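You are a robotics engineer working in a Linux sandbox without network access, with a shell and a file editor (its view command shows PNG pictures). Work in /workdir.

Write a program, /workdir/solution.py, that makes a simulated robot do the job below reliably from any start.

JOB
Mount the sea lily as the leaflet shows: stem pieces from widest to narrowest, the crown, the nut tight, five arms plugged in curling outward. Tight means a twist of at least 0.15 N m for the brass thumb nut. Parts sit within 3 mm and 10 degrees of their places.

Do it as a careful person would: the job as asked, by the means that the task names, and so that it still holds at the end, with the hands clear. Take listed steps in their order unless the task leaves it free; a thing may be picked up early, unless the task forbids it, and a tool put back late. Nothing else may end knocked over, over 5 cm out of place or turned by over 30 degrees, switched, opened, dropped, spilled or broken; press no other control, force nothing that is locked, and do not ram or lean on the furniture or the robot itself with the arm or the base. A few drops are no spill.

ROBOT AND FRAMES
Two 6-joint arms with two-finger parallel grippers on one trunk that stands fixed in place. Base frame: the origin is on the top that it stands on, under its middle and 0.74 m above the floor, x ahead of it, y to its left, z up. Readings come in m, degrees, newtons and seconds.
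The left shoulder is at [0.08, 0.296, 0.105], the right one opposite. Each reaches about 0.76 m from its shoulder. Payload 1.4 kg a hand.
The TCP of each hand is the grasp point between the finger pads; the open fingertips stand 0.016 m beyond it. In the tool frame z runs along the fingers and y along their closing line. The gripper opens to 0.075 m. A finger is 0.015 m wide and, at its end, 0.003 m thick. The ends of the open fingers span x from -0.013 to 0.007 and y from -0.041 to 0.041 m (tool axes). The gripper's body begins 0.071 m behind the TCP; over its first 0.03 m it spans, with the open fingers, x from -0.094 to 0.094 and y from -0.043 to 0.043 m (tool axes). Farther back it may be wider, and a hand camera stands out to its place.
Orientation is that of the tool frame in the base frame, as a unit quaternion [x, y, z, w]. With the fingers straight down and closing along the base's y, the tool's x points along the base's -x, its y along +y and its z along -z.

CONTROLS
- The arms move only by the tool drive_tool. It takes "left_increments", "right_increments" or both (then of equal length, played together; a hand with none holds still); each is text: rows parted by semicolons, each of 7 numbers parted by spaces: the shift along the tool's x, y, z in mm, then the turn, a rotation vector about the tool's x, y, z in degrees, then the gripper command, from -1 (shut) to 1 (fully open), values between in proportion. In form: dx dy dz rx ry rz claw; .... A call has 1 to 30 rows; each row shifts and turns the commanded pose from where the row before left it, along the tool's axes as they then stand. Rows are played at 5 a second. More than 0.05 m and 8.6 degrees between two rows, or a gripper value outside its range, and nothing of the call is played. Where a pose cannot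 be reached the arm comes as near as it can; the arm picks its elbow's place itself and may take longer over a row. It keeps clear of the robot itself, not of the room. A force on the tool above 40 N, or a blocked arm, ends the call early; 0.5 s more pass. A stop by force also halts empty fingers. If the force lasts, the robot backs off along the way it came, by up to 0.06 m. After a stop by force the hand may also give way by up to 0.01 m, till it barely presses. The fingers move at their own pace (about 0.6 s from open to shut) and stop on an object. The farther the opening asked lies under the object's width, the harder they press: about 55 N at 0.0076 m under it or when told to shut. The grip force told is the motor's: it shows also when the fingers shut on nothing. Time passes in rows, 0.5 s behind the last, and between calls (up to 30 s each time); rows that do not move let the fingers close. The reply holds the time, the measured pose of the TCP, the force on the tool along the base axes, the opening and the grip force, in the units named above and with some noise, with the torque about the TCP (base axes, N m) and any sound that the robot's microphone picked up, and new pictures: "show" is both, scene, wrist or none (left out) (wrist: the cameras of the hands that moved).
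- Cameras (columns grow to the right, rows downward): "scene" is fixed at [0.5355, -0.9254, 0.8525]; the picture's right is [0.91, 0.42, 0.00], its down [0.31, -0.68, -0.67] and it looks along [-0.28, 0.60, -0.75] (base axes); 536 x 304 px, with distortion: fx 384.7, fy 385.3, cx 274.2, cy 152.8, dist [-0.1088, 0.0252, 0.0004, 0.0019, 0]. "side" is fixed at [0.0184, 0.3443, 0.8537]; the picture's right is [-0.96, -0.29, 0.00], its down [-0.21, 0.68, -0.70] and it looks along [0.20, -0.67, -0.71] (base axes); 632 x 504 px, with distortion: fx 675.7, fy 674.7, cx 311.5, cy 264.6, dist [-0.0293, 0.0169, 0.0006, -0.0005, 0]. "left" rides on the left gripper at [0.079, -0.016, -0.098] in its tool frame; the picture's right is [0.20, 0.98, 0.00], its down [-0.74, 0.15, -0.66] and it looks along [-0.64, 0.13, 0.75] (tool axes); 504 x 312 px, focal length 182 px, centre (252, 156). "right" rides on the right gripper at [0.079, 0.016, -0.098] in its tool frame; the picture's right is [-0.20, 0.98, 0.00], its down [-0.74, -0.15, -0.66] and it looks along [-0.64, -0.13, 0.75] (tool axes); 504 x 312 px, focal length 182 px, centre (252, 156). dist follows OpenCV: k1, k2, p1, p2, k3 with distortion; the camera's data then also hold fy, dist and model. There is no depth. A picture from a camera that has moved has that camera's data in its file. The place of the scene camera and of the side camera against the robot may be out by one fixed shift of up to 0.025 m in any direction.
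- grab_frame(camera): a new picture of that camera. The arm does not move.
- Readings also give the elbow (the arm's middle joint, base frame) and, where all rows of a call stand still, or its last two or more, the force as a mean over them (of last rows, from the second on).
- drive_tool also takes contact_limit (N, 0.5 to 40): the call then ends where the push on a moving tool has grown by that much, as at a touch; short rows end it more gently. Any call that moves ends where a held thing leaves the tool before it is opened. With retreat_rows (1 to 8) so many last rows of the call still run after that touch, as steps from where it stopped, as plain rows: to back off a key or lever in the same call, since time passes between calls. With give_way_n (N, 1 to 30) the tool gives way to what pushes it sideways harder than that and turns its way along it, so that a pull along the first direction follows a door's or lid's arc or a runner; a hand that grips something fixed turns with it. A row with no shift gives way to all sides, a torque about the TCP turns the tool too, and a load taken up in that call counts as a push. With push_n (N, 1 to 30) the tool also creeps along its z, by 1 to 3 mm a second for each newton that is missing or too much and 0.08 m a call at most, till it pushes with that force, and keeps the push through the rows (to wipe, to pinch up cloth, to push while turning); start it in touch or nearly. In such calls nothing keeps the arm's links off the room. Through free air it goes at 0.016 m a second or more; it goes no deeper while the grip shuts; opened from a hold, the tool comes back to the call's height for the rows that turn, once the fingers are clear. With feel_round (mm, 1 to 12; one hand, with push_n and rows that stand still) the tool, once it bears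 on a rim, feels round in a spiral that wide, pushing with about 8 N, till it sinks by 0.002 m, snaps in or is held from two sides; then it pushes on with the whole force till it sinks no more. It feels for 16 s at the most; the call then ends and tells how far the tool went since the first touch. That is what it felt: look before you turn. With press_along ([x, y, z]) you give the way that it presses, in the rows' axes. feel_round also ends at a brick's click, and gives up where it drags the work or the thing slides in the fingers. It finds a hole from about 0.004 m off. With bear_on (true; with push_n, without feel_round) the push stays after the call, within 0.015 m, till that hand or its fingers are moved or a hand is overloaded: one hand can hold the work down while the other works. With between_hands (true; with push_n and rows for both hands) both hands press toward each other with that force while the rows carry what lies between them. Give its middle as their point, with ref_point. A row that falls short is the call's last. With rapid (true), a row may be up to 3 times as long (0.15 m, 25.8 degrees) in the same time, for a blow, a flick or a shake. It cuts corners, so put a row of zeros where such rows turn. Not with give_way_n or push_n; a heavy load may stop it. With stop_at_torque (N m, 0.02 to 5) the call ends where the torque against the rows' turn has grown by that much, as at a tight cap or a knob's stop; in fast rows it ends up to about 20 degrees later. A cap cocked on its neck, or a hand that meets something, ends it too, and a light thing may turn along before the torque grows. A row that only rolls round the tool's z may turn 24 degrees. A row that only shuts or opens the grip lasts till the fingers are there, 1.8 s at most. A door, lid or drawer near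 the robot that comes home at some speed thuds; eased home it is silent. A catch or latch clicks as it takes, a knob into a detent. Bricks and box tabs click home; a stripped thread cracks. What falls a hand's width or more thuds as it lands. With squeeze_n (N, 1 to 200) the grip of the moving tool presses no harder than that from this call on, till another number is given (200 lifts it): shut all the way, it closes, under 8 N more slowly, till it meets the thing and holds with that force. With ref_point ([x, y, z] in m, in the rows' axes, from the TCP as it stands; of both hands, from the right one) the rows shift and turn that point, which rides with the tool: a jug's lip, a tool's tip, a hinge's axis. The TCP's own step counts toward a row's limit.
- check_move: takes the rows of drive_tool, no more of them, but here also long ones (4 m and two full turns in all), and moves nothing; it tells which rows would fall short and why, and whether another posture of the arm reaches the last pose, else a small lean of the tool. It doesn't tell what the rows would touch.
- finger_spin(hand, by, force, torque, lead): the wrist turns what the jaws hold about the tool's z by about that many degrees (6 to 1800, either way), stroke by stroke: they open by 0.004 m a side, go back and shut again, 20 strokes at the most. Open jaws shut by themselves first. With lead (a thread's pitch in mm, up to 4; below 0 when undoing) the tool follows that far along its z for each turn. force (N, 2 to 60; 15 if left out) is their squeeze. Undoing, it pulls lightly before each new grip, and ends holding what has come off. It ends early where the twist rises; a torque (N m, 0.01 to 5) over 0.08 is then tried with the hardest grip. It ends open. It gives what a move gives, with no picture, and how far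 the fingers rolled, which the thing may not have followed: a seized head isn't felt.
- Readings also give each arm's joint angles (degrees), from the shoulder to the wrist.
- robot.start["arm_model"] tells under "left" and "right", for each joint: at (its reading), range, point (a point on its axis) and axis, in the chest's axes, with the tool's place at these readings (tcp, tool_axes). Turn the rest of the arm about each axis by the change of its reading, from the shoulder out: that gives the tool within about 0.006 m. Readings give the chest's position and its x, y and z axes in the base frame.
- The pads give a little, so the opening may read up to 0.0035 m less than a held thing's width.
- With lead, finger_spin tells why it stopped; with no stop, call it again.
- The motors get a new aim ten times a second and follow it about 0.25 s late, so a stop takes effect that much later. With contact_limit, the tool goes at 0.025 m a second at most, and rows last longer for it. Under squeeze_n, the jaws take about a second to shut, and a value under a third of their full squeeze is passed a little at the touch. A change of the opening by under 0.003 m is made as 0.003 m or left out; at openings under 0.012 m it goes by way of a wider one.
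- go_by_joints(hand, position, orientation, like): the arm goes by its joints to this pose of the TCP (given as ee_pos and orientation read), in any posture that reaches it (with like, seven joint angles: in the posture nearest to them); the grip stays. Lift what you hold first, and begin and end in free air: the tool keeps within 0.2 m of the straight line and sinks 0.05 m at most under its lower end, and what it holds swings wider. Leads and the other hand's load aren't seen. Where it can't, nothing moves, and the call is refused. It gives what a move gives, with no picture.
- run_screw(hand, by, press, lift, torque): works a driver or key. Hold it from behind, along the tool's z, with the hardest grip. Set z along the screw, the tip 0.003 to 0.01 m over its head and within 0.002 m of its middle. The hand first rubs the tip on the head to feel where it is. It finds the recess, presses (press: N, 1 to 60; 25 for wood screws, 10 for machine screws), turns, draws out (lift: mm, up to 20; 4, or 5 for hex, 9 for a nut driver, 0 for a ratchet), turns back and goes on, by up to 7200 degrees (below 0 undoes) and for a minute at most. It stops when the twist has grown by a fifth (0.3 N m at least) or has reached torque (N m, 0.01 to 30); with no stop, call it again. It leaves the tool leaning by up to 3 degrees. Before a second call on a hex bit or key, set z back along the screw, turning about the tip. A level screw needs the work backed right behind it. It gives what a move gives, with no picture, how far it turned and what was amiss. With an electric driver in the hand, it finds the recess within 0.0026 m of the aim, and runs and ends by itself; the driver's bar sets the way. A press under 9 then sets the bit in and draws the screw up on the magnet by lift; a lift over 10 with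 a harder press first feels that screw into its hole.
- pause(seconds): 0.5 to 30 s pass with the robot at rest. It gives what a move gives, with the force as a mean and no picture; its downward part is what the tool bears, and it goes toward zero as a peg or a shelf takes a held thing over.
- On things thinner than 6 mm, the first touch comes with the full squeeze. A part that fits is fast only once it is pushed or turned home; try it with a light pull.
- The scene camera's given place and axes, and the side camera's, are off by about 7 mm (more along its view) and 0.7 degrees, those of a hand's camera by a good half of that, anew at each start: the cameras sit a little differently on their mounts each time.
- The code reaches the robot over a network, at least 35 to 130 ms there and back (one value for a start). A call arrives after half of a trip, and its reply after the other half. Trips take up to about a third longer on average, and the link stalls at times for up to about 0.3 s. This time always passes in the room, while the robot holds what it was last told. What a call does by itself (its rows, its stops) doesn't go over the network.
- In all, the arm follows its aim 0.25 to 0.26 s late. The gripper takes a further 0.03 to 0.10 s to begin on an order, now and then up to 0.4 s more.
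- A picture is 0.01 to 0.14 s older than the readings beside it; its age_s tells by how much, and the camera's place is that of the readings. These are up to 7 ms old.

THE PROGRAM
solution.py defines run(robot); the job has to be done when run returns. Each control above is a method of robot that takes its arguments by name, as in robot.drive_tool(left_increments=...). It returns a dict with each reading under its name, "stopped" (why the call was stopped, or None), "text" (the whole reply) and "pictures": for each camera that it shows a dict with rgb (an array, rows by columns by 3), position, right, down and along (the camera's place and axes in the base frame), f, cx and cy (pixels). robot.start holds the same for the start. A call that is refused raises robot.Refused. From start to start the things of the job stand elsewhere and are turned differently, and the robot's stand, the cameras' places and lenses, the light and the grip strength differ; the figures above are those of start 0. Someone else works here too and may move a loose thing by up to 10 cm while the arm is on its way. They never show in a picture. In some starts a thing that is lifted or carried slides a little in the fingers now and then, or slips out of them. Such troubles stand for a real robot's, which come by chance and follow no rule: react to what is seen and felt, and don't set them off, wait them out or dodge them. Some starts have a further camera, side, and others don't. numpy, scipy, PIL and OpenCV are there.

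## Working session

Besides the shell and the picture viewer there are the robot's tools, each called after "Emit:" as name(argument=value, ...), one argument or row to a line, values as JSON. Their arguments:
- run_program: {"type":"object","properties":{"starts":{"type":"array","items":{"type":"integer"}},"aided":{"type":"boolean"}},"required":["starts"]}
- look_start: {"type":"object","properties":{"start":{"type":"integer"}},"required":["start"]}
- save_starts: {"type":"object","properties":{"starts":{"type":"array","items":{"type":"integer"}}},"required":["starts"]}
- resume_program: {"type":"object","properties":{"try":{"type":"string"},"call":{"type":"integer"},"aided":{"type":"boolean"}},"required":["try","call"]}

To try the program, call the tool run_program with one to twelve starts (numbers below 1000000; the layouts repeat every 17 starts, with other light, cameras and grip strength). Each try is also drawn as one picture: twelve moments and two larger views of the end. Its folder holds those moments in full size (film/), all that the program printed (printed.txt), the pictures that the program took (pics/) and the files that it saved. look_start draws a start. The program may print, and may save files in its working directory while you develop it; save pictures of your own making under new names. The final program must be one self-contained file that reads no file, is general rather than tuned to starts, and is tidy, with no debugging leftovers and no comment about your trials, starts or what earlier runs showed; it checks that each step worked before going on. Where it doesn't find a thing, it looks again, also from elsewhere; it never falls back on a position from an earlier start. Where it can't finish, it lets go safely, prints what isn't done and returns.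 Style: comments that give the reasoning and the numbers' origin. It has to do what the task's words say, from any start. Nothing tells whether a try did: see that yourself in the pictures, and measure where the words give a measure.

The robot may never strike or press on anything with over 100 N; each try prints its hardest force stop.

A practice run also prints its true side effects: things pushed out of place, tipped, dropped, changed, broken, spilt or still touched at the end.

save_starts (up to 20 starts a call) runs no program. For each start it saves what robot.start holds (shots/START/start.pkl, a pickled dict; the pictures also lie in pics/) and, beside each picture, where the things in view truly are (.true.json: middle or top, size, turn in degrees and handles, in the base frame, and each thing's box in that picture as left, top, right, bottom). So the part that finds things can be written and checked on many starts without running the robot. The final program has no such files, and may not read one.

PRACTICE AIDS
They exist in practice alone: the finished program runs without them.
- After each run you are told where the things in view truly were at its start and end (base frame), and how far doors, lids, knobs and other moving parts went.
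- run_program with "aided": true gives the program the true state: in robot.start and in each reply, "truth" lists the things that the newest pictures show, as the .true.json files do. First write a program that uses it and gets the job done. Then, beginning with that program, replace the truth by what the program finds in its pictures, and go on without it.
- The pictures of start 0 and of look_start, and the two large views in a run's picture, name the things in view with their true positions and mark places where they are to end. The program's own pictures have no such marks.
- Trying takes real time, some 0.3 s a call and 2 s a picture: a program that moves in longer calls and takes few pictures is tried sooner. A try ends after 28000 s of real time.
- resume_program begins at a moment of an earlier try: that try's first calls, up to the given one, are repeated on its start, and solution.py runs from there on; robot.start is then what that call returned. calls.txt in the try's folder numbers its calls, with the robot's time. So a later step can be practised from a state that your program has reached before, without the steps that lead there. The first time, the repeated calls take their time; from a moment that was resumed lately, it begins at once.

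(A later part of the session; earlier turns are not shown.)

```bash
cd /workdir && cat src/f_job.py src/g_parts.py
```

```text
# ---------------------------------------------------------------- the job

ROD_TOP, CROWN_TOP, HOLDFAST_TOP, SLAB_TOP = 0.176, 0.166, 0.036, 0.026
ARM_OPENING = 0.02
RAISED = np.array([0, 0, 0, 0, 0, 0, 1, 1])  # a block's heights
# Hand poses to look from: distance and bearing from the arm's foot, height, turn of the camera from that
# bearing, lean. They pass over or short of the rod and exercise every joint.
SURVEY = [(0.27, -60, 0.15, 45, 0), (0.25, -60, 0.15, 100, 0), (0.2, -55, 0.2, 45, 20), (0.16, -35, 0.15, 0, -4),
          (0.15, 0, 0.15, 0, -4), (0.15, 35, 0.15, 0, -4), (0.17, 65, 0.16, 0, 0), (0.23, 65, 0.15, -100, 0),
          (0.22, 55, 0.21, -50, 28), (0.25, 30, 0.22, -35, 30), (0.24, 5, 0.25, 0, 32), (0.27, -15, 0.22, 35, 27),
          (0.3, -35, 0.195, 20, 15), (0.37, -35, 0.2, 35, 30), (0.38, -15, 0.22, -15, 27)]


def name_of(disc):
    name = min((n for n in PARTS if PARTS[n].kind == disc.kind), key=lambda n: abs(PARTS[n].radius - disc.radius))
    return name if abs(PARTS[name].radius - disc.radius) < 0.0015 else None


def low_grip(axes):
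    """The TCP's height at which the hand passes 3.5 mm over the table."""
    balls = hand_balls(0.03)
    return 0.0035 - (balls[:, :3] @ axes[2] - balls[:, 3]).min()


def opening_for(name):
    return ARM_OPENING + 0.01 if name == 'arm' else min(0.075, 2 * PARTS[name].radius + 0.015)


class Job:
    def __init__(self, robot):
        self.hand = Hand(robot)
        self.foot = self.hand.arm.foot
        self.base = self.holder = self.crown = None  # each (x, y, yaw)
        self.easel = np.zeros((0, 8))
        self.loose = {}  # name: pose, of the parts that stand or lie about
        self.mounted, self.offsets = [], []
        self.waiting, self.plugged = list(range(5)), []  # the holder's and the crown's holes that have an arm
        self.carried = self.held = None  # the name of the part in the hand, and its pose there
        self.last_seen = self.foot + 0.2 * heading(0)  # where to look first for a missing part
        self.base_home = self.holder_home = None  # how base and holder are to be left, once they have been moved
        self.base_turns = False  # whether the base goes along when the crown is turned

    # ---- the scene

    def polar(self, out, turn, z, twist, lean):
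        return frame(self.foot + out * heading(turn) + z * UP, facing(turn + twist, lean))

    def turn_to(self, point):
        return bearing(point[:2] - self.foot[:2])

    def twist_of(self, pose):
        """By how much the hand's camera looks to the left of straight out."""
        return wrap(bearing(pose[:3, 1]) - 90 - self.turn_to(pose[:3, 3]))

    @property
    def rod(self):
        return np.r_[self.base[:2], 0]

    @property
    def stack_top(self):
        return HOLDFAST_TOP + sum(PARTS[name].height for name in self.mounted)

    def stand_of(self, hole, holder=None):
        """The frame of the arm in a hole of the holder. Its peg has play, so it leans toward its curl."""
        pose = flat_pose(self.holder if holder is None else holder)
        return pose @ frame([0.034 * (hole - 2), 0, 0.02], yawed(90) @ rot([0, ARM_LEAN, 0]))

    def socket_of(self, k):
        """The frame of an arm seated in a socket of the crown."""
        turn = np.degrees(self.crown[2]) + 72 * k
        return frame(np.r_[self.crown[:2], CROWN_TOP] + SOCKET_OUT * heading(turn), yawed(turn))

    def blocks(self, but=()):
        """Everything that the arm has to keep clear of. `but` may name parts, 'holder' and sockets."""
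        blocks = [self.easel, block([0, 0], 1.0, 0.045)]
        if 'foot' not in but:
            blocks.append(block(self.foot, 0.16, 0.045))
        blocks += [part_blocks(name, pose) for name, pose in self.loose.items() if name not in but]
        if self.base is not None:
            if 'slab' not in but:
                blocks.append(block(self.rod, SLAB_TOP + 0.001, 0.03, (0.06, 0.038), self.base[2]))
            z = HOLDFAST_TOP
            blocks += [block(self.rod, z, 0.03), block(self.rod, ROD_TOP, 0.003)]
            for part in map(PARTS.get, self.mounted):
                blocks.append(block(self.rod, z + part.height, part.radius, foot=z))
                z += part.height
        if self.holder is not None and 'holder' not in but:
            blocks.append(block(self.holder, 0.021, 0, (0.09, 0.03), self.holder[2]))
            blocks += [part_blocks('arm', self.stand_of(hole)) for hole in self.waiting]
        blocks += [part_blocks('arm', self.socket_of(k)) for k in self.plugged if k not in but]
        return np.vstack(blocks)

    def floor_at(self, points):
        """The height of the table, the slab or the holder under each point."""
        floor = np.zeros(np.shape(points)[:-1])
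        for shape, x in ((SLAB, self.base), (HOLDER, self.holder)):
            corners = place(flat_pose(x), shape.corners)
            inward = np.cross(UP, np.roll(corners, -1, 0) - corners)
            floor = np.where((points @ inward.T > (corners * inward).sum(1)).all(-1), corners[0, 2], floor)
        return floor

    def clear(self, poses, opening, blocks, margin=0.004, room=3):
        """Whether the empty hand can take these poses, that far from the blocks and off the table."""
        for pose in poses:
            q = self.hand.joints_for(pose, room=room)
            if q is None:
                return False
            if clearance(self.hand.balls(q, opening, NO_LOAD) + margin * np.r_[UP, 0], blocks + margin * RAISED) < margin:
                return False
        return True

    # ---- looking

    def look_at(self, point, distances, twists=(0, 20, -20, 40, -40), slopes=(42, 35, 50, 28, 58), liked=lambda eye: True):
        """A picture that shows the point between its top and the fingers, 19 or 11 degrees off the fingers' way.

        The camera takes the first distance, slope (from upright) and twist that it can and that is `liked`.
        None if there is no such place.
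        """
        hand, blocks = self.hand, self.blocks()
        for distance, off, slope, twist in product(distances, (19, 11), slopes, twists):
            turn = self.turn_to(point) + twist
            eye, axes = point - distance * facing(turn, slope)[:, 2], facing(turn, slope - off)
            pose = frame(eye - axes @ hand.model.mount()[:3, 3], axes)
            if liked(eye) and self.can_look_from(pose, blocks):
                return hand.travel(pose, blocks, look=True)
        return None

    def can_look_from(self, pose, blocks, off_foot=0.07):
        hand, q = self.hand, self.hand.joints_for(pose, room=3)
        return (q is not None and clearance(hand.balls(q), blocks) > 0.012 and self.off_foot(q) > off_foot
                and hand.route(q, blocks) is not None)

    def off_foot(self, q):
        """How far the hand keeps from the axis of the arm's own pedestal."""
        balls = self.hand.balls(q, 0.075, NO_LOAD)[:-13]
        return clearance(balls + [0, 0, 1, 0], block(self.foot, 1.17))

    def tour(self, near):
        """Pictures from the places of the survey, first from those that look toward `near`."""
        poses = [self.polar(*stop) for stop in SURVEY]
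        for pose in sorted(poses, key=lambda p: norm(place(p, [0, 0, p[2, 3] / -p[2, 2]])[:2] - near[:2])):
            if self.can_look_from(pose, self.blocks(), 0):
                yield self.hand.travel(pose, self.blocks(), look=True)

    def locate(self, shape, last, views):
        """Where the slab or the holder is, by these pictures or else by more of them."""
        views = [view for view in views if view is not None]
        share, x = fit_shape(views, shape, last)
        if share > max(0.5, 0.9 * shape.share) and norm(x[:2] - last[:2]) < 0.003:
            return x
        for view in chain(views[-1:], self.tour(last)):
            views = [other for other in views[-2:] if other is not view] + [view]
            x = find_shape(views, shape, last, 0.14)
            if x is not None:
                return x
        raise Trouble(f'the {shape.name} is nowhere to be seen')

    def locate_holder(self, views):
        holder = self.locate(HOLDER, self.holder, views)
        self.holder = np.r_[holder[:2], self.holder[2] + wrap(holder[2] - self.holder[2], np.pi)]

    def face_holder(self, views):
        """The holder is alike at both ends. The arms' curls, paler than the gaps between them, tell its sides apart."""
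        def contrast(holder, view):
            curls = np.vstack([place(self.stand_of(hole, holder), ARM[-5:-1, :3]) for hole in self.waiting])
            points = curls + np.array([0, 0.017, -0.017])[:, None, None] * heading(np.degrees(holder[2]))
            shade, shown = np.log(pale(view.colours(points))), view.sees(points).all(0)
            return ((shade[0] - shade[1:].mean(0)) * shown).mean()

        turned = self.holder + [0, 0, np.pi]
        say('curl', sum(contrast(self.holder, view) for view in views), sum(contrast(turned, view) for view in views))
        if sum(contrast(turned, view) - contrast(self.holder, view) for view in views) > 0.25:
            self.holder = turned

    def take_in(self, views):
        """Notes the parts that stand upright on the table in these pictures."""
        discs = [d for view in views for d in find_discs(view)]
        crowns = [d for d in discs if d.kind == 'crown']
        # A socket of the crown, or the holdfast round the rod, can pass for a stem piece.
        discs = [d for d in discs if d.kind == 'crown' or not any(norm((d.top - c.top)[:2]) < 0.036 for c in crowns)]
        discs = [d for d in discs if norm((d.top - self.rod)[:2]) > 0.06]
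        found = {}
        for group in sorted(group_discs(discs, 0.005), key=len):
            name = name_of(group[0]._replace(radius=np.median([d.radius for d in group[:3]])))
            if name and name not in self.mounted:
                found[name] = frame(group[0].top * [1, 1, 0.5])
        self.loose.update(found)
        return found

    def survey(self):
        """Looks at the table from many sides, learns the arm's errors from that, and finds the things."""
        hand = self.hand
        views = [hand.travel(self.polar(*stop), self.blocks(), look=True) for stop in SURVEY]
        calibrate(hand.model, views)
        for _ in range(2):
            spots, misfit = calibrate(hand.model, views, level_marks(views), rounds=8)
        self.easel = easel_blocks(spots)
        self.base = find_shape(views, SLAB, self.foot + 0.32 * heading(0), 0.2)
        self.holder = find_shape(views, HOLDER, self.foot + 0.48 * heading(-18), 0.24)
        if misfit > 1 or self.base is None or self.holder is None:
            raise Trouble('could not make out the base and the holder')
        self.holder[2] = np.radians(self.turn_to(self.holder) + wrap(np.degrees(self.holder[2]) - self.turn_to(self.holder), 180))
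        self.face_holder(views)
        self.take_in(views)
        self.views = views

    # ---- taking parts from the table

    def seek(self, name):
        """Looks round until the part shows, standing or fallen."""
        self.hand.opening = 0.075
        for view in self.tour(self.last_seen):
            if name in self.take_in([view]):
                return
        raise Trouble(f'the {name} is nowhere to be seen')

    def grasp_on(self, name, pose, yaw, lean, short=0.0):
        """A grasp across a round part, 8 mm under its top if it stands. The TCP stays `short` of that point."""
        axes, floor = facing(yaw, lean), lowest(name, pose)
        at = np.r_[pose[:2, 3], floor + PARTS[name].height - 0.008 if stands(pose) else pose[2, 3]] - short * axes[:, 2]
        return frame([*at[:2], max(at[2], floor + low_grip(axes))], axes)

    def hover_over(self, grasp):
        out = (grasp[:3, 3] - self.foot) * [1, 1, 0]
        return shifted(grasp, 0.04 * UP + out / norm(out) * np.clip(0.125 - norm(out), 0, 0.03))

    def fits(self, name, grasp, ask=True):
        """Whether a grasp is within reach and clear of other things and of the robot itself.

        Near its own pedestal only the robot can tell; it is asked about a place 4 mm nearer still.
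        """
        hand, hover, opening = self.hand, self.hover_over(grasp), opening_for(name)
        if not self.clear([grasp, hover], opening, self.blocks(but=[name, 'foot'] + ['slab'] * bool(grasp[2, 3] > 0.038))):
            return False
        room, turn = self.off_foot(hand.joints_for(grasp)), self.turn_to(grasp[:3, 3])
        if room > 0.08 or room < 0.01 or not ask:
            return room > 0.08
        before = self.polar(0.22, turn, 0.12, np.clip(self.twist_of(grasp), -90, 90), 0)
        return hand.allowed([before] + [shifted(pose, -0.004 * heading(turn)) for pose in (hover, grasp)])

    def lean_for_rod(self, name):
        """The least lean with which the wrist can hold the part over the rod."""
        over = self.rod + (ROD_TOP + PARTS[name].height + 0.016) * UP
        for lean in range(8, 41, 2):
            if self.hand.joints_for(frame(over, facing(self.turn_to(over), lean)), room=3) is not None:
                return lean
        raise Trouble('the rod is out of reach')

    def final_grasps(self, name, pose):
        """Grasps with which the part can be brought to its place."""
        if upright(name, pose):
            lean, turn = self.lean_for_rod(name), self.turn_to(pose[:3, 3])
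            for more, twist in product((0, 8, 16), (0, -20, 20, -40, 40, -60, 60, -80, 80)):
                yield self.grasp_on(name, pose, turn + twist, lean + more)

    def grasps(self, name, pose, leans, short=0.0):
        turn = self.turn_to(pose[:3, 3])
        yaws = turn + np.array([-30, -45, 45, -15, -60, 60, 0, -75, 75, -90, 90, -105, 105]) if stands(pose) else bearing(pose[:3, 2]) + np.array([0, 180])
        return [self.grasp_on(name, pose, yaw, lean, short) for lean in leans for yaw in yaws]

    def tipping_grasps(self, name, pose):
        """(grasp, lean to set down at) that bring a fallen part a quarter turn nearer to upright.

        Camera and gripper keep the hand between -40 and 48 degrees of lean on the table. A part that is
        set down up to 18 degrees short of upright falls the rest of the way.
        """
        for first, then in ((-40, 48), (48, -40), (-32, 48), (40, -40), (-24, 48)):
            for grasp in [] if upright(name, pose) else self.grasps(name, pose, [first]):
                after = facing(0, then) @ grasp[:3, :3].T @ pose[:3, 2]
                if abs(after[2]) < 0.1 if stands(pose) else after[2] > 0.9 or name != 'crown':
                    yield grasp, then

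    def spot_for(self, name, held, lean, wanted=lambda pose: True):
        """A pose of the hand that sets the part down on a free spot of the table, or None."""
        here = self.loose[name][:3, 3] if name in self.loose else self.hand.pose[:3, 3]
        spots = [self.foot + out * heading(turn) for out in (0.19, 0.22, 0.25, 0.29) for turn in range(-40, 80, 10)]
        others = self.blocks(but=[name]) + [0, 0, 0, 0, 0, 0, -1, 1]
        for spot, twist in product(sorted(spots, key=lambda s: norm(s - here)), (-40, 40, 0, -60, 60)):
            pose = frame(spot, facing(self.turn_to(spot) + twist, lean) @ held[:3, :3])
            goal = pose @ inverse(held)
            rise = max(0.0005 - lowest(name, pose), low_grip(goal[:3, :3]) - 0.001 - goal[2, 3]) * UP
            pose, goal = shifted(pose, rise), shifted(goal, rise)
            if clearance(part_balls(name, pose) + [0, 0, 0.1, 0], others) > 0.025:
                if self.fits(name, goal, ask=False) and wanted(pose):
                    return goal
        return None

    def plan(self, name):
        """A grasp on a loose part and, unless that grasp will do, where to set the part down for a better one."""
        pose = self.loose[name]
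        for grasp in self.final_grasps(name, pose):
            if self.fits(name, grasp):
                return grasp, None

        def handy(there):
            there = settled(name, there)
            ahead = chain(self.final_grasps(name, there), (grasp for grasp, _ in self.tipping_grasps(name, there)))
            return any(self.fits(name, grasp, ask=False) for grasp in ahead)

        # Close to its own foot the arm gets in only by leaning back, and at last with the very fingertips.
        shifting = ((grasp, lean) for short, leans in ((0, (0, -10, 15, -20, 30, -30, -40, 42)), (0.014, (-15, -28, -38)))
                    for lean in leans for grasp in self.grasps(name, pose, [lean], short))
        for grasp, lean in chain(self.tipping_grasps(name, pose), shifting):
            if self.fits(name, grasp):
                goal = self.spot_for(name, inverse(grasp) @ pose, lean, handy)
                if goal is not None:
                    return grasp, goal
        raise Trouble(f'the {name} is out of reach')

    def pick(self, name, grasp):
        """Lifts a loose part. False if it is no longer there, or the fingers did not get it."""
        hand, before = self.hand, self.loose[name]
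        self.last_seen = before[:3, 3]
        view = hand.travel(self.hover_over(grasp), self.blocks(), look=True)
        if name not in self.take_in([view]):
            say('not seen', name)
            del self.loose[name]
            return False
        if norm(gap(before, self.loose[name]) * [1, 1, 1, 0.02, 0.02, 0.02]) > 0.004:
            say('moved', name, (self.loose[name] - before)[:3, 3] * 1000)
            return False
        grasp = self.loose[name] @ inverse(before) @ grasp
        hand.line(shifted(grasp, 0.006 * UP), 0.008)
        there = hand.settle(grasp, 0.0012)
        hand.grip(0, look=True)
        say('grip', name, there, hand.width, hand.reply['right_grasp_force'], (inverse(hand.pose) @ self.loose[name])[:3, 3] * 1000)
        if abs(hand.width + 0.002 - 2 * (0.0038 if name == 'arm' else PARTS[name].radius)) > 0.003:
            hand.grip(opening_for(name))
            hand.line(self.hover_over(grasp))
            return False
        self.carry(name, self.loose.pop(name), grasp)
        hand.line(self.hover_over(grasp))
        return True

    def carry(self, name, pose, grasp):
        """Notes how the part lies in the hand. The fingers have drawn it to their middle."""
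        self.carried, self.held = name, inverse(self.hand.pose) @ pose
        self.held[1, 3] = (inverse(grasp) @ pose)[1, 3]
        self.hand.hold(part_balls(name, self.held))

    def put_down(self, goal):
        hand, name = self.hand, self.carried
        hand.travel(self.hover_over(goal), self.blocks())
        hand.line(shifted(goal, 0.008 * UP))
        hand.settle(goal, 0.0015)
        self.loose[name] = settled(name, hand.pose @ self.held)
        hand.release(opening_for(name))
        hand.line(self.hover_over(goal))

    def take(self, name):
        """Gets a part into the hand so that it can be brought to its place."""
        for _ in range(12):
            if name not in self.loose:
                self.seek(name)
            self.hand.grip(opening_for(name))
            grasp, goal = self.plan(name)
            say('plan', name, self.loose[name][:3, 3] * 1000, self.twist_of(grasp), lean_of(grasp), None if goal is None else (goal[:3, 3] * 1000, self.twist_of(goal), lean_of(goal)))
            if self.pick(name, grasp):
                if goal is None:
                    return
                self.put_down(goal)
        raise Trouble(f'could not take hold of the {name}')
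```

```bash
cd /workdir && cat src/h_stack.py src/d_t_parts.py src/d_u_fallen.py
```

```text
    # ---- stem, crown and nut

    @property
    def bias(self):
        """By how much the hand had to miss the rod, as it was seen, to get the pieces on."""
        return np.sum(self.offsets, 0) / (len(self.offsets) + 0.5) + np.zeros(3)

    def wring(self, pose_at, start, end, step=5, **options):
        """Leads the hand through the poses pose_at(start ... end); False if it was stopped."""
        hand = self.hand
        joints = [hand.model.readings_for(pose_at(turn), hand.side, hand.q)
                  for turn in np.linspace(start, end, int(abs(end - start) / step) + 2)[1:]]
        if any(q is None for q in joints):
            raise Trouble('a pose is out of reach')
        return hand.play(hand.rows(hand.arm.chain(q)[0] for q in joints), **options)

    def swing_round(self, middle, by, drift=(0, 0)):
        """Turns the hand about an upright axis, which meanwhile moves by `drift`."""
        start = shifted(self.hand.pose, -np.r_[middle[:2], 0])
        self.wring(lambda share: frame(np.r_[middle[:2] + share * np.array(drift), 0], yawed(share * by)) @ start,
                   0, 1, 3 / max(abs(by), 3))

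    def bring_to_rod(self, name):
        """Takes a part over the rod. Returns its bore's lower end (tool frame), the hand's axes and a picture."""
        hand = self.hand
        self.take(name)
        up = self.held[:3, 2] * np.sign((hand.pose @ self.held)[2, 2])
        point = self.held[:3, 3] - up * PARTS[name].height / 2
        for _ in range(3):
            axes, before = facing(self.turn_to(self.rod), lean_of(hand.pose)), self.base
            axes = rot(np.cross(axes @ up, UP)) @ axes
            # 14 mm over the rod leave room for a part that has slid down in the fingers.
            view = hand.travel(frame(self.rod + (ROD_TOP + 0.014) * UP - axes @ point, axes), self.blocks(), look=True)
            self.last_seen = self.rod
            base = self.locate(SLAB, before, [view])
            say('at rod', hand.width, (base - before) * 1000)
            if norm(base[:2] - before[:2]) < 0.002 and hand.view is view:
                return point, axes, view
            self.base = base
            say('base moved', base - before)
        raise Trouble('the base does not stay in its place')

    def is_mounted(self, name, view):
        """Whether this part is the top of the stack."""
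        top, view = self.stack_top + PARTS[name].height, view or self.hand.look()
        if name == 'crown':
            return fit_crown(view, self.rod + top * UP, None, range(5))[1] > 0.4
        say('stack', rim_share(view, self.rod + top * UP, PARTS[name].radius))
        return rim_share(view, self.rod + top * UP, PARTS[name].radius) > 0.48

    def mount(self, name, again):
        """Slides a stem piece or the crown on the rod."""
        hand = self.hand
        if again and self.is_mounted(name, self.look_at(self.rod + 0.13 * UP, (0.2, 0.24))):
            return self.mounted.append(name)
        point, axes, view = self.bring_to_rod(name)
        start = self.rod + self.bias + (ROD_TOP + 0.009) * UP
        hand.settle(frame(start - axes @ point, axes))
        # The rod's last 13 mm are a thinner thread, so there is a shoulder to get over as well as the tip.
        if not (hand.feed(point, start - 0.009 * UP, 0.007)
                and hand.feed(point, np.r_[(place(hand.pose, point) + start)[:2] / 2, ROD_TOP - 0.0125], 0.006)):
            raise Trouble(f'the {name} does not go on the rod')
        self.offsets.append((place(hand.pose, point) - self.rod) * [1, 1, 0])
        # The hand follows the part down as far as the rod's tip leaves room under the gripper's body.
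        seat = frame(self.rod + self.offsets[-1] + (self.stack_top + 0.001) * UP - axes @ point, axes)
        hand.line(shifted(seat, max(0, ROD_TOP - 0.066 - seat[2, 3]) * UP), step=0.008)
        if name == 'crown':
            # The leaflet has one arm over the slab's long side.
            yaw = fit_crown(view, place(view.tool, point) + TOPS['crown'] * UP, None, range(5))[0][2]
            self.swing_round(self.rod, wrap(np.degrees(self.base[2] - yaw) - 90, 72))
        hand.release(min(0.075, opening_for(name) + 0.01))
        hand.line(frame([*hand.pose[:2, 3], ROD_TOP + 0.025], hand.pose[:3, :3]))
        hand.line(frame(self.rod + (ROD_TOP + 0.025) * UP, axes), look=True)
        view = self.look_at(self.rod + CROWN_TOP * UP, (0.18, 0.21)) if name == 'crown' else hand.view
        if not self.is_mounted(name, view):
            raise Trouble(f'the {name} is not on the stack')
        self.mounted.append(name)

    def screw_nut(self, again):
        hand = self.hand
        point, axes, _ = self.bring_to_rod('nut')
        # Over the thread the nut sinks by only 4 mm, so a slide in the fingers has to be felt for first.
        tip = self.rod + self.bias + ROD_TOP * UP
        slid = hand.touch(point, tip + 0.01 * UP + 0.0065 * axes[:, 1], 0.014) - (ROD_TOP - 0.001)
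        say('nut touch', slid * 1000)
        slid = slid if slid > 0.002 else 0
        hand.settle(frame(tip + (slid + 0.003) * UP - axes @ point, axes), 0.0005)
        if not hand.feed(point, tip + slid * UP, 0.0035):
            raise Trouble('the nut does not go on the rod')
        z = ROD_TOP - 0.0045

        def at(turn):
            return frame(self.rod + (z + slid) * UP + yawed(turn) @ (self.bias / 2 - axes @ point) + self.bias / 2, yawed(turn) @ axes)

        def now():
            return wrap(bearing(hand.pose[:3, 1]) - bearing(axes[:, 1]))

        swing = next(s for s in range(55, 15, -5) if all(hand.joints_for(at(t), room=3) is not None for t in (s, -s)))
        idle, turned = [], 0
        for stroke in range(70):
            before = now()
            free = self.wring(at, before, -swing, stop_at_torque=0.2)
            turned += before - now()
            z = max(ROD_TOP - 0.0095, z - (before - now()) / 360 * 0.001)
            twist = hand.reply['right_wrist_torque'][2]
            say('stroke', stroke, '%.0f' % turned, hand.width, twist, hand.force)
            if free:
                idle.append(twist)
            else:
                hand.aim, goal = hand.q, now()
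                while goal > -swing and twist - np.median(idle or [0]) < 0.28:
                    goal -= 4
                    hand.line(at(goal), onward=True)
                    twist = hand.reply['right_wrist_torque'][2]
                    say('  more', '%.1f %.1f' % (goal, now()), twist)
                if twist - np.median(idle or [0]) >= 0.28:
                    break
            hand.release(0.034)
            slid = 0
            self.wring(at, now(), swing, step=8)
            hand.settle(at(swing), 0.0007, 2)
            hand.grip(0)
            if abs(hand.width - 2 * PARTS['nut'].radius) > 0.003:
                raise Trouble('the nut has come off the rod')
        else:
            raise Trouble('the nut does not get tight')
        say('nut tight', turned, twist - np.median(idle or [0]))
        hand.release(0.045)
        self.mounted.append('nut')
        hand.line(shifted(hand.pose, 0.012 * UP - 0.03 * heading(self.turn_to(self.rod))))

# ---------------------------------------------------------------- the parts' shapes

Part = namedtuple('Part', 'kind radius height')
PARTS = {name: Part(kind, radius, TOPS[kind]) for name, kind, radius in [
    ('widest stem piece', 'stem', 0.0178), ('wide stem piece', 'stem', 0.0155),
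    ('middling stem piece', 'stem', 0.01325), ('narrow stem piece', 'stem', 0.0109),
    ('narrowest stem piece', 'stem', 0.00885), ('crown', 'crown', CROWN_RADIUS), ('nut', 'nut', 0.0113)]}
# An arm as balls (x, y, z, radius) about the top of its peg; it curls toward x.
ARM = np.array([(0, 0, -9, 3), (0, 0, -4, 3), (0, 0, 0, 4.3), (0.45, 0, 10, 4), (1.3, 0, 20, 3.7), (2.4, 0, 30, 3.5),
                (4.1, 0, 40, 3.3), (7.2, 0, 50, 3.1), (12.9, 0, 60, 3), (21.5, 0, 70, 2.7), (33, 0, 78, 2.5),
                (38, 0, 81, 2)]) / 1000
PEG, ARM_LEAN = 0.012, np.radians(2.3)


def rings(name):
    """(z, radius) of a round part's edges. Its frame lies in its middle, with z along its bore."""
    _, radius, height = PARTS[name]
    return [(height / 2, radius)] + ([(0.003, radius), (-height / 2, 0.009)] if name == 'crown' else [(-height / 2, radius)])


def stands(pose):
    return abs(pose[2, 2]) > 0.9


def upright(name, pose):
    """Stem pieces and the nut are alike at both ends."""
    return name != 'arm' and stands(pose) and (pose[2, 2] > 0 or name != 'crown')


def part_balls(name, pose):
    if name == 'arm':
        return np.c_[place(pose, ARM[:, :3]), np.maximum(ARM[:, 3], 0.0045)]  # with its feathers
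    return np.array([[*pose[:3, 3], PARTS[name].radius]])


def part_blocks(name, pose):
    if name == 'arm':
        return np.vstack([block(b, b[2] + b[3], b[3], foot=b[2] - b[3]) for b in part_balls(name, pose)])
    _, radius, height = PARTS[name]
    top = pose[2, 3] + height / 2 * abs(pose[2, 2]) + radius * norm(pose[:2, 2])
    return block(pose[:3, 3], top, radius if stands(pose) else np.hypot(radius, height / 2))


def lowest(name, pose):
    if name == 'arm':
        return (place(pose, ARM[:, :3])[:, 2] - ARM[:, 3]).min()
    return pose[2, 3] + min(z * pose[2, 2] - radius * norm(pose[:2, 2]) for z, radius in rings(name))


def settled(name, pose, floor=0.0):
    """How a part comes to rest that is let go of in this pose."""
    if name != 'arm':
        axis = UP * np.sign(pose[2, 2]) if stands(pose) else heading(bearing(pose[:3, 2]))
        across = heading(90 if stands(pose) else bearing(axis) + 90)
        pose = frame(pose[:3, 3], np.c_[np.cross(across, axis), across, axis])
    return shifted(pose, (floor - lowest(name, pose)) * UP)


def stalk_grasp(stand, swing, lean):
    """A grasp on a standing arm, `swing` degrees round from straight behind its curl.

    It is 42 mm up the stalk, so that the camera clears the table and the crown.
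    """
    low, high = place(stand, ARM[[6, 7], :3])
    turn = bearing(stand[:3, 0]) - swing
    tip = -np.arctan2(heading(turn + 90) @ (high - low), (high - low)[2])  # lays the pads along the stalk
    axes = rot(heading(turn) * tip) @ facing(turn, lean)
    return frame(0.8 * low + 0.2 * high - 0.005 * axes[:, 2], axes)


def in_sight(point, eye, balls, margin):
    """Whether the line from a point to the eye passes all balls."""
    way = (eye - point) / norm(eye - point)
    along = np.maximum((balls[:, :3] - point) @ way, 0)
    return (norm(balls[:, :3] - point - along[:, None] * way) > balls[:, 3] + margin).all()


# ---------------------------------------------------------------- finding a part that has fallen

def ivory(view, known):
    """For each pixel 1 on ivory or brass, -1 on anything else, and 0 where the gripper or a known block hides the table."""
    table = table_tint(tint(view.rgb), view.free)
    green, blue = view.rgb[..., 1] + 4, view.rgb[..., 2] + 4
    image = np.float32(np.clip(cv2.blur((green - np.exp(table[1]) * blue) / (3 + 0.025 * green), (2, 2)) - 1.8, -1, 1))
    image[(image < 0) & ~view.free] = 0
    round_it = heading(np.arange(15, 360, 30))
    for x, y, yaw, *half, radius, foot, top in known:
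        outline = place(flat_pose([x, y, yaw]), np.sign(round_it) * [*half, 0] + (radius + 0.003) * round_it)
        corners = np.vstack([outline + max(foot, 0) * UP, outline + top * UP])
        if view.sees(corners, False).any():
            cv2.fillConvexPoly(image, cv2.convexHull(np.int32(view.pixels(corners))), 0)
    image[[0, -1]] = image[:, [0, -1]] = 0
    return image


def probes(name, view, turns, middles):
    """Pixels just inside and just outside of a part's outline, for many poses at once."""
    def placed(points):
        return points @ turns.transpose(0, 2, 1) + middles[:, None]

    if name == 'arm':
        spine = placed(ARM[:, :3])
        aside = np.cross(np.gradient(spine, axis=1), spine - view.eye)
        aside /= norm(aside)[..., None]
        width = np.interp(ARM[:, 2:3], [-0.004, 0, 0.02, 0.05, 0.07, 0.081], [0.003, 0.0043, 0.005, 0.007, 0.007, 0.004])
        ends = placed(np.array([(0, 0, -15), (0, 0, -20), (45, 0, 85), (49, 0, 87)]) / 1000)
        inner = [spine + side * 0.55 * width * aside for side in (-1, 1)]
        outer = [spine + side * (width + 0.002) * aside for side in (-1, 1)] + [ends]
        return view.pixels(np.hstack(inner)), view.pixels(np.hstack(outer))
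    ways = heading(np.arange(0, 360, 15))
    rims = view.pixels(placed(np.vstack([radius * ways + z * UP for z, radius in rings(name)])))
    centre, ways = view.pixels(middles)[:, None], ways[:, :2]
    reach = ((rims - centre) @ ways.T).max(1)
    reach = (reach[:, None] / np.maximum(ways @ ways.T, 1e-6)).min(2)[..., None]
    return centre + np.hstack([(reach - 1.5) * ways, 0.5 * (reach * ways)[:, ::3]]), centre + (reach + 2) * ways


def rest_heights(name, turns, places, floor_at):
    """How high a part's frame is when the part rests there, so turned."""
    if name == 'arm':
        balls = ARM[:, :3] @ turns.transpose(0, 2, 1)
        return (floor_at(balls + places[:, None]) + ARM[:, 3] - balls[..., 2]).max(1)
    return floor_at(places) + np.max([radius * norm(turns[:, :2, 2]) - z * turns[:, 2, 2] for z, radius in rings(name)], 0)


def likely_poses(name, seeds, dice, count=12000):
    """Turns and places in which a part may lie over some seed, and whether it leans on something."""
    # The crown can stand, lie on its cone or on its rim, or be upside down.
    tilts = {'arm': (90, -90), 'crown': (0, 42, 90, 180)}.get(name, (0, 90, 90))
    leaning = (dice.random(count) < 0.7) & (name == 'arm')
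    angles = np.c_[leaning * dice.uniform(0, 360, count), dice.choice(tilts, count) + leaning * dice.normal(0, 20, count),
                   dice.uniform(0, 360, count)]
    turns = Rotation.from_euler('zxz', angles, degrees=True).as_matrix()
    on_part = dice.choice(ARM[:, :3], count) * (name == 'arm')
    return turns, dice.choice(seeds, count) - np.einsum('nij,nj->ni', turns, on_part), leaning


def fit_fallen(name, sights, floor_at, near, within):
    """(score up to 1, pose) of a part that lies at most `within` from the pose `near`, from (view, ivory image) pairs.

    With `within` 0 it still lies the same way up. Many random poses are scored by their outlines,
    and the best of them are improved by ever smaller random steps.
    """
    def scored(turns, places, leaning):
        middles = np.c_[places[:, :2], rest_heights(name, turns, places, floor_at)]
        scores = -0.04 * leaning
        for view, image in sights:
            inner, outer = (sample(image, at)[..., 0].mean(1) for at in probes(name, view, turns, middles))
            scores = scores + (inner - outer) / 2 / len(sights)
        return scores, middles

    dice = np.random.default_rng(0)
    if within:
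        grid = level_grid(near[:3, 3], within, 0.003, 0).reshape(-1, 3)
        grid[:, 2] = floor_at(grid) + dice.uniform(0.003, 0.02, len(grid))
        seeds = grid[np.mean([view.colours(grid, image)[:, 0] for view, image in sights], 0) > 0.3]
        if not len(seeds):
            return 0, near
        turns, places, leaning = likely_poses(name, seeds, dice)
        best = np.argsort(-scored(turns, places, leaning)[0])[:40]
        turns, places, leaning = turns[best], places[best], leaning[best]
    else:
        turns, places, leaning = np.tile(near[:3, :3], (8, 1, 1)), np.tile(near[:3, 3], (8, 1)), np.zeros(8, bool)
    pivot = ARM[6, :3] * (name == 'arm')
    for size in np.geomspace(1, 0.06, 16):
        parent = np.repeat(np.arange(len(turns)), 30)
        steps = dice.normal(0, size, (len(parent), 6)) * (np.arange(len(parent)) % 30 > 0)[:, None]
        new = Rotation.from_rotvec(0.2 * steps[:, :3] * np.maximum(leaning[parent, None], UP)).as_matrix() @ turns[parent]
        scores, middles = scored(new, places[parent] + (turns[parent] - new) @ pivot + 0.004 * steps[:, 3:], leaning[parent])
        best = scores.reshape(-1, 30).argmax(1) + 30 * np.arange(len(turns))
        turns, places, scores = new[best], middles[best], scores[best]
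    return scores.max(), frame(places[scores.argmax()], turns[scores.argmax()])
```

```bash
cd /workdir && cat src/i_arms.py
```

```text
    # ---- the holder

    def look_at_holder(self):
        """Seen from the side, both its ends show clearly."""
        self.hand.opening = 0.075
        view = self.look_at(np.r_[self.holder[:2], 0.02], (0.28, 0.24), (50, 40, 60, 30, 20), (45, 50, 40, 55, 35))
        before = self.holder
        self.locate_holder([view])
        say('holder', (self.holder - before) * 1000)
        if self.holder_home is None and len(self.waiting) == 5:
            self.face_holder([self.hand.view])

    def end_grips(self):
        """Grasps round the holder from its near end, in its own frame."""
        pose = flat_pose(self.holder)
        outward = 180 * (pose[:3, 0] @ (pose[:3, 3] - self.foot) < 0)
        return [frame(along * heading(outward) + 0.019 * UP, facing(outward, lean))
                for along, lean in product((-0.06, -0.085, -0.02, 0.03), (20, 33, 8, 42))]

    def plan_slide(self, goals, wanted):
        """(goal, grasp, the hand's last pose, opening) for the first goal to which the holder can be slid, or None.

        The fingers go round its near end. While an arm stands in the way of that, they take that arm instead:
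        the pads then twist its curved stalk, and so the holder, until they are straight behind it.
        """
        hand, start, others = self.hand, flat_pose(self.holder), self.blocks(but=['holder'])
        swept = np.vstack([others, block(self.rod, SLAB_TOP, 0.088)]) if self.free else others  # the base may yet turn
        outline = np.array([(x, y, 0.02) for x in np.linspace(-0.09, 0.09, 9) for y in (-0.03, 0.04)])

        def room(x):
            return clearance(np.c_[place(flat_pose(x), outline), np.zeros(len(outline))], swept)

        def gets_to(grasp, opening, holes):
            blocks = np.vstack([others] + [part_blocks('arm', self.stand_of(hole)) for hole in holes])
            return (self.clear([grasp, backed(grasp, 0.025)], opening, blocks)
                    and hand.route(hand.joints_for(backed(grasp, 0.025)), self.blocks()) is not None)

        by_end = [(start @ grip, grip, 0.075) for grip in self.end_grips() if gets_to(start @ grip, 0.075, self.waiting)]

        @lru_cache(None)
        def by_arm(turn):
            hole = self.nearest_hole()
            holds = [(stalk_grasp(self.stand_of(hole), -turn, lean),
                      inverse(start) @ stalk_grasp(self.stand_of(hole), 0, lean), ARM_OPENING) for lean in (42, 50)]
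            return [hold for hold in holds if gets_to(hold[0], ARM_OPENING, set(self.waiting) - {hole})]

        # The obstacles are drawn too large, so as little room as the holder has had will do.
        need = min(0.013, room(self.holder), room(self.holder if self.waiting else self.holder_home)) - 0.001
        for goal in goals:
            if min(map(room, np.linspace(self.holder, goal, 5))) < need or not wanted(goal):
                continue
            for grasp, grip, opening in by_end + (by_arm(round(np.degrees(goal[2] - self.holder[2]))) if self.waiting else []):
                end = flat_pose(goal) @ grip
                way = [stepped(grasp, gap(grasp, end) * share) for share in (0.25, 0.5, 0.75)]
                if self.clear([end, backed(end, 0.025), *way], opening, others):
                    return goal, grasp, end, opening
        return None

    def slide_holder(self, goals, wanted=lambda goal: True):
        """Slides the holder over the table to the first of the goals that will do. False if none will."""
        hand, plan = self.hand, self.plan_slide(goals, wanted)
        if plan is None:
            return False
        goal, grasp, end, hand.opening = plan
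        say('drag', self.holder, goal, hand.opening, lean_of(grasp))
        hand.travel(backed(grasp, 0.025), self.blocks())
        hand.line(grasp, 0.008)
        hand.settle(grasp, 0.001)
        hand.grip(0)
        if hand.width < plan[-1] - 0.02 or hand.width < 0.004:
            raise Trouble('the fingers did not get the holder')
        self.holder_home = self.holder if self.holder_home is None else self.holder_home
        hand.line(shifted(end, 0.001 * UP), 0.005)
        hand.settle(end, 0.002)
        say('dragged', hand.width, hand.force)
        self.holder = np.array(goal)
        hand.release(plan[-1])
        hand.line(backed(hand.pose, 0.025))
        self.look_at_holder()
        return True

    def draw_holder_near(self):
        """Brings the arms that are left, or at least the next one, to where the hand gets straight behind them.

        There the forearm has to pass the lily with all its arms, also to take the empty holder back.
        """
        moves = product(np.arange(-0.2, 0.01, 0.02), np.arange(-0.12, 0.05, 0.02), np.radians(np.arange(-60, 11, 10)))
        goals = [self.holder + move for move in sorted(moves, key=lambda m: norm(np.multiply(m, [1, 1.5, 0.15])))]
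        blocks = np.vstack([self.blocks(but=['holder']), block(self.rod, 0.25, 0.06, foot=0.22)])

        def handy(goal, holes):
            grasps = (flat_pose(goal) @ grip for grip in self.end_grips()[:8])
            return (all(self.holder_lean(self.stand_of(hole, goal), blocks, 8) for hole in holes)
                    and any(self.clear([grasp, backed(grasp)], 0.075, blocks, 0.01, 8) for grasp in grasps))

        return any(self.slide_holder(goals, lambda goal: handy(goal, holes))
                   for holes in ([max(self.waiting), min(self.waiting)], [self.nearest_hole()]))

    def return_holder(self, again):
        """Slides it back as near as the lily lets the forearm, if need be in stages with a new hold for each."""
        def astray(x):
            """1 at the 5 cm or 30 degrees that a thing may be out of place."""
            return max(norm(x[:2] - self.holder_home[:2]) / 0.05, abs(x[2] - self.holder_home[2]) / np.radians(30))

        def one_hold_serves(*places):
            return any(self.clear([flat_pose(x) @ grip for x in places], 0.075, blocks, 0.008) for grip in self.end_grips())

        if self.holder_home is None:
            return
        self.look_at_holder()
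        blocks = self.blocks(but=['holder'])
        shifts = [np.zeros(3), *(out * heading(turn) for out in (0.02, 0.032, 0.041) for turn in range(0, 360, 30))]
        near = sorted((self.holder_home + shift + np.radians(turn) * UP
                       for shift in shifts for turn in (0, -12, 12, -19, 19, -24, 24)), key=astray)
        for _ in range(4):
            goals = [goal for goal in near if astray(goal) < astray(self.holder) - 0.1]
            halves = ((np.r_[(goal + self.holder)[:2] / 2, goal[2]], goal) for goal in goals if astray(self.holder) > 1.2)
            stages = (half for half, goal in halves if one_hold_serves(goal, half))
            if astray(self.holder) < 0.5 or not self.slide_holder(chain(goals, stages)) or astray(self.holder) < 0.9:
                break
        if astray(self.holder) > 0.97:
            raise Trouble('the holder is not back in its place')

    # ---- the arms

    def holder_lean(self, stand, blocks, room=3):
        """A lean with which the hand gets straight behind an arm that stands in the holder, or None.

        From any other side the pads would twist the curved stalk, and the holder with it.
        """
        for lean in (42, 47, 37):
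            grasp = stalk_grasp(stand, 0, lean)
            if self.clear([grasp, backed(grasp), shifted(grasp, 0.035 * UP)], ARM_OPENING, blocks, room=room):
                return lean
        return None

    def nearest_hole(self):
        return min(self.waiting, key=lambda hole: norm(self.stand_of(hole)[:3, 3] - self.foot))

    def next_arm(self):
        """The nearest arm in the holder, and the lean to grasp it with."""
        for _ in range(4):
            lean = self.holder_lean(self.stand_of(self.nearest_hole()), self.blocks(but=['holder']))
            if lean is not None:
                return self.nearest_hole(), lean
            if not self.draw_holder_near():
                break
        raise Trouble('an arm is out of reach')

    def take_arm(self, hole, lean):
        """Draws an arm out of the holder. False if the holder has been moved."""
        hand, before = self.hand, self.holder
        hand.opening, self.last_seen = ARM_OPENING, self.stand_of(hole)[:3, 3]
        view = hand.travel(backed(stalk_grasp(self.stand_of(hole), 0, lean)), self.blocks(), look=True)
        self.locate_holder([view])
        say('near holder', (self.holder - before) * 1000)
        if norm((self.holder - before) * [1, 1, 0.1]) > 0.006 or hand.view is not view:
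            return False
        grasp = stalk_grasp(self.stand_of(hole), 0, lean)
        hand.line(grasp, 0.008)
        hand.settle(grasp, 0.0006)
        hand.grip(0, look=True)
        say('grip arm', hole, lean, hand.width, (inverse(hand.pose) @ self.stand_of(hole))[:3, 3] * 1000)
        if not 0.004 < hand.width < 0.009:
            raise Trouble('the fingers did not get the arm')
        # So far out, the hand's height is off by up to 2 mm, which this flat view would double into the distance.
        share, holder = fit_shape([hand.view], HOLDER, np.r_[self.holder, 0])
        holder = holder if share > 0.5 else np.r_[self.holder, 0]
        self.holder = holder[:3]
        stand, first = self.stand_of(hole, holder), hand.pose
        self.carry('arm', stand, stalk_grasp(stand, 0, lean))
        self.waiting.remove(hole)
        # A leaning peg wedges in its hole and takes the holder along, so the arm is first set straight.
        straight = stand @ frame(-PEG / 2 * UP, rot([0, -ARM_LEAN, 0])) @ frame(PEG / 2 * UP) @ inverse(stand) @ first
        hand.line(straight)
        hand.line(shifted(straight, 0.019 * UP), 0.003, onward=True, shake=0.5, look=True)
        share, after = fit_shape([hand.view], HOLDER, holder)
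        say('lifted', share, (after - holder) * 1000, holder[3] * 1000, truth(self, 'holder'))
        if share < 0.5 or after[3] > holder[3] + 0.004:
            hand.line(shifted(straight, 0.002 * UP), 0.003, onward=True, shake=0.5)
            if hand.pose[2, 3] < straight[2, 3] + 0.005:
                hand.release(ARM_OPENING)
                self.waiting.append(hole)
                raise Trouble('the holder came up with the arm')
        hand.line(shifted(straight, 0.035 * UP), 0.01, onward=True)
        return True

    @property
    def free(self):
        return [k for k in range(5) if k not in self.plugged]

    def look_at_crown(self):
        """Finds base and crown anew. The crown's turn shows in its free sockets; if all are hidden, it stays as reckoned."""
        before = self.base
        if not len(self.hand.load):
            self.hand.opening = ARM_OPENING
        self.base = self.locate(SLAB, before, [self.look_at(self.rod + 0.07 * UP, (0.3, 0.33, 0.26), (0, -20, 20, -40, 40), (42, 50, 58))])
        top = self.rod + CROWN_TOP * UP
        say('base', (self.base - before) * [1000, 1000, 57.3], truth(self, 'base'))

        def shown(eye):
            if self.crown is None:
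                return self.free
            hiding = np.vstack([[*top + 0.006 * UP, 0.0115]] + [part_balls('arm', self.socket_of(k)) for k in self.plugged])
            return [k for k in self.free if in_sight(self.socket_of(k)[:3, 3], eye, hiding, 0.0025)]

        if self.crown is not None:
            self.crown = np.r_[self.base[:2], self.crown[2]]
        for twists in ((0, 15, -15, 30, -30, 45, -45, 60, -60), (45, 30, 60), (-45, -30, -60)) if self.free else ():
            view = self.look_at(top, (0.18, 0.21, 0.24), twists, (42, 50, 58), liked=shown)
            if view is not None:
                crown, share = fit_crown(view, top, None if self.crown is None else self.crown[2], shown(view.eye) or self.free)
                say('crown', shown(view.eye), (crown[:2] - self.base[:2]) * 1000, np.degrees(crown[2]), None if self.crown is None else np.degrees(crown[2] - self.crown[2]), share, truth(self, 'crown'))
                if share > 0.6 and shown(view.eye) and norm(crown[:2] - self.base[:2]) < 0.005:
                    self.crown = crown
                    return
        if self.crown is None:
            raise Trouble('could not make out the sockets of the crown')

    def socket_for(self, held, margin=0.001):
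        """The free socket in which an arm that is held so can be plugged best, or None."""
        poses = {k: self.socket_of(k) @ inverse(held) for k in self.free}
        for k, pose in sorted(poses.items(), key=lambda item: abs(self.twist_of(item[1]) - 12)):
            if self.clear([pose, shifted(pose, 0.03 * UP), self.way_out(pose)], ARM_OPENING, self.blocks(), margin):
                return k
        return None

    @staticmethod
    def way_out(pose):
        return shifted(pose, 0.03 * UP - 0.03 * pose[:3, 2])

    def turn_wanted(self):
        """By how much the crown is still to be turned. That is always clockwise, which cannot undo the nut.

        Under the nut the crown may turn by itself or take the base along; then the base has to come
        full circle. Else the crown ends as the leaflet has it.
        """
        base = np.degrees(self.base[2] - self.base_home[2])
        crown = np.degrees(self.crown[2] - self.base[2]) + 90
        if self.free:
            return -360
        if not -18 < wrap(base) < 10:
            return -(base % 360)
        return 0 if self.base_turns or abs(wrap(crown, 72)) < 7 else -(crown % 72) - 3

    def turn_possible(self, pose, most):
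        """How far the hand can swing clockwise round the rod from this pose."""
        axis, blocks, by = frame(self.rod), self.blocks(but=range(5)), 0
        while by > most:
            then = axis @ frame([0, 0, 0], yawed(max(by - 4, most))) @ inverse(axis) @ pose
            if self.twist_of(then) < -44 or not self.clear([then, self.way_out(then)], ARM_OPENING, blocks):
                break
            by = max(by - 4, most)
        return by

    def turn_and_leave(self):
        """Turns the crown by the plugged arm that the hand holds, and lets go."""
        hand = self.hand
        by, first, before = self.turn_possible(hand.pose, self.turn_wanted()), hand.pose, self.base[2]
        if by < -3:
            # A base that turns along creeps by a few millimetres each time, so it is led back.
            astray = (self.base_home - self.base)[:2]
            self.swing_round(self.crown, by, np.clip(astray, by / 8000, -by / 8000) * (self.base_turns and norm(astray) < 0.04))
        turned = wrap(bearing(hand.pose[:3, 1]) - bearing(first[:3, 1]))
        say('turned', by, turned, hand.force, hand.reply['right_wrist_torque'])
        self.crown = self.crown + [0, 0, np.radians(turned + min(8, -turned / 3))]  # the peg's play and the pads give that much
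        hand.release(ARM_OPENING)
        hand.line(self.way_out(hand.pose), 0.008, look=True)
        self.look_at_crown()
        if turned < -25:
            self.base_turns = wrap(np.degrees(self.base[2] - before)) < turned / 2

    def turn_crown(self):
        """Takes hold of a plugged arm to turn the crown on."""
        hand, best = self.hand, (-3, None, None)
        for swing, k, lean in product((0, 180, 150, -150, 120, -120), self.plugged, (42, 52)):
            grasp = stalk_grasp(self.socket_of(k), swing, lean)
            if self.clear([grasp, backed(grasp), self.way_out(grasp)], ARM_OPENING, self.blocks(but=[k]), 0.001):
                best = min(best, (self.turn_possible(grasp, self.turn_wanted()), k, grasp), key=lambda b: b[0])
            if best[0] <= max(-30, self.turn_wanted()):
                break
        _, k, grasp = best
        if grasp is None:
            raise Trouble('found no hold to turn the crown by')
        hand.opening = ARM_OPENING
        hand.travel(self.way_out(grasp), self.blocks())
        hand.line(grasp, 0.008)
        hand.settle(grasp, 0.001)
        hand.grip(0)
        say('regrip', k, hand.width)
        if hand.width < 0.004:
            raise Trouble('the fingers did not get the arm')
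        self.turn_and_leave()

    def bring_to_socket(self):
        """Takes the held arm over a free socket. Returns its number and its frame as it shows from there."""
        self.last_seen = self.rod
        for _ in range(3):
            k, top = self.socket_for(self.held, -0.002), np.r_[self.crown[:2], CROWN_TOP]
            if k is None:
                break
            hover = shifted(self.socket_of(k) @ inverse(self.held), (PEG + 0.025) * UP)
            middle = fit_rim(self.hand.travel(hover, self.blocks(), look=True), top)
            if middle is not None:
                # So near, the blurred rim shows 0.7 mm too far out.
                return k, shifted(self.socket_of(k), middle - top - 0.0007 * heading(self.turn_to(top)))
            say('no rim')
            self.look_at_crown()
        raise Trouble('no free socket is within reach')

    def plug(self):
        hand, (k, socket) = self.hand, self.bring_to_socket()
        tip, mouth, axes = place(self.held, -PEG * UP), socket[:3, 3], (socket @ inverse(self.held))[:3, :3]
        # A touch beside the socket tells whether the arm has slid down in the fingers.
        beside = 0.007 * socket[:3, 1] * (1 if (k + 1) % 5 in self.free else -1)
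        hand.line(frame(mouth + beside + 0.012 * UP - axes @ tip, axes), 0.008)
        slid = hand.touch(tip, mouth + beside + 0.01 * UP, 0.016) - mouth[2]
        say('over crown', hand.width, self.twist_of(hand.pose), 'slid', slid * 1000)
        tip = tip - slid * axes[2]
        hand.settle(frame(mouth + 0.003 * UP - axes @ tip, axes), 0.0006)
        if not hand.feed(tip, mouth, 0.006):
            raise Trouble('an arm does not go into its socket')
        aim = hand.model.tool(hand.aim, hand.side)
        home = shifted(aim, (mouth[2] - PEG - 0.006 - place(aim, tip)[2]) * UP)
        hand.line(home, 0.002, onward=True, shake=0.6)
        depth = mouth[2] - place(hand.pose, tip)[2]
        say('in', (place(hand.pose, tip) - mouth) * 1000, hand.force)
        hand.line(shifted(home, 0.005 * UP), onward=True)
        if not PEG - 0.003 < depth < PEG + 0.0035:
            raise Trouble('an arm does not sit in its socket')
        self.plugged.append(k)
        hand.load = NO_LOAD

    def plug_arm(self, again):
        """Brings one more arm to the crown, and turns that on so that the next socket comes within reach."""
        count = len(self.plugged)
        if again or self.crown is None:
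            self.look_at_crown()
            self.look_at_holder()
        for _ in range(12):
            hole, lean = self.next_arm()
            stand = self.stand_of(hole)
            if self.socket_for(inverse(stalk_grasp(stand, 0, lean)) @ stand) is None:
                self.turn_crown()
            elif self.take_arm(hole, lean):
                self.plug()
                return self.turn_and_leave()
        raise Trouble('an arm could not be brought to the crown')

    def square_up(self, again):
        for _ in range(10):
            if again:
                self.look_at_crown()
            if not self.turn_wanted():
                return
            self.turn_crown()
        raise Trouble('the base is not turned back')

    # ---- the whole job

    def back_off(self):
        """Frees the hand after a step has failed. What it holds is set down on the table."""
        hand = self.hand
        if len(hand.load):
            hand.line(shifted(hand.pose, 0.03 * UP), 0.008, shake=0.5)
            lean = lean_of(hand.pose)
            goals = (self.spot_for(self.carried, self.held, lean - less) for less in (0, 10, 20))
            goal = next((goal for goal in goals if goal is not None), None)
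            if goal is not None:
                self.put_down(goal)
                self.last_seen = self.loose.pop(self.carried)[:3, 3]
                return
        if hand.width > 0.002:  # fingers that shut on nothing may be between two things, and stay shut
            hand.release(max(hand.width + 0.012, ARM_OPENING))
        if clearance(hand.balls(hand.q), self.blocks()) < 0.012:
            ways = [self.way_out(hand.pose), shifted(hand.pose, 0.03 * UP), backed(hand.pose), shifted(hand.pose, 0.012 * UP)]
            hand.line(next((way for way in ways if hand.joints_for(way, hand.q) is not None), hand.pose), 0.008)
        hand.robot.pause(seconds=3)  # what has fallen may still roll

    def attempt(self, step, *what):
        for tries in range(4):
            try:
                return step(*what, tries > 0)
            except Trouble as trouble:
                say('TROUBLE', trouble)
                save(self, 'trouble%d' % len(self.hand.robot.log))
                self.back_off()
                if tries == 3:
                    raise

    def build(self):
        self.survey()
        say('base', self.base, 'holder', self.holder, len(self.loose), len(self.easel))
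        save(self, 'survey')
        for name in list(PARTS)[:-1]:
            self.attempt(self.mount, name)
        save(self, 'nut')
        self.attempt(self.screw_nut)
        save(self, 'tight')
        self.finish()

    def finish(self):
        self.base_home = self.base
        while self.free:
            self.attempt(self.plug_arm)
            save(self, 'arm%d' % len(self.plugged))
        self.attempt(self.square_up)
        self.attempt(self.return_holder)
        self.hand.travel(self.polar(0.25, -60, 0.15, 45, 0), self.blocks())
        say('DONE', np.degrees(wrap(self.base[2] - self.base_home[2], 2 * np.pi)), wrap(np.degrees(self.crown[2] - self.base[2]) + 90, 72))
```

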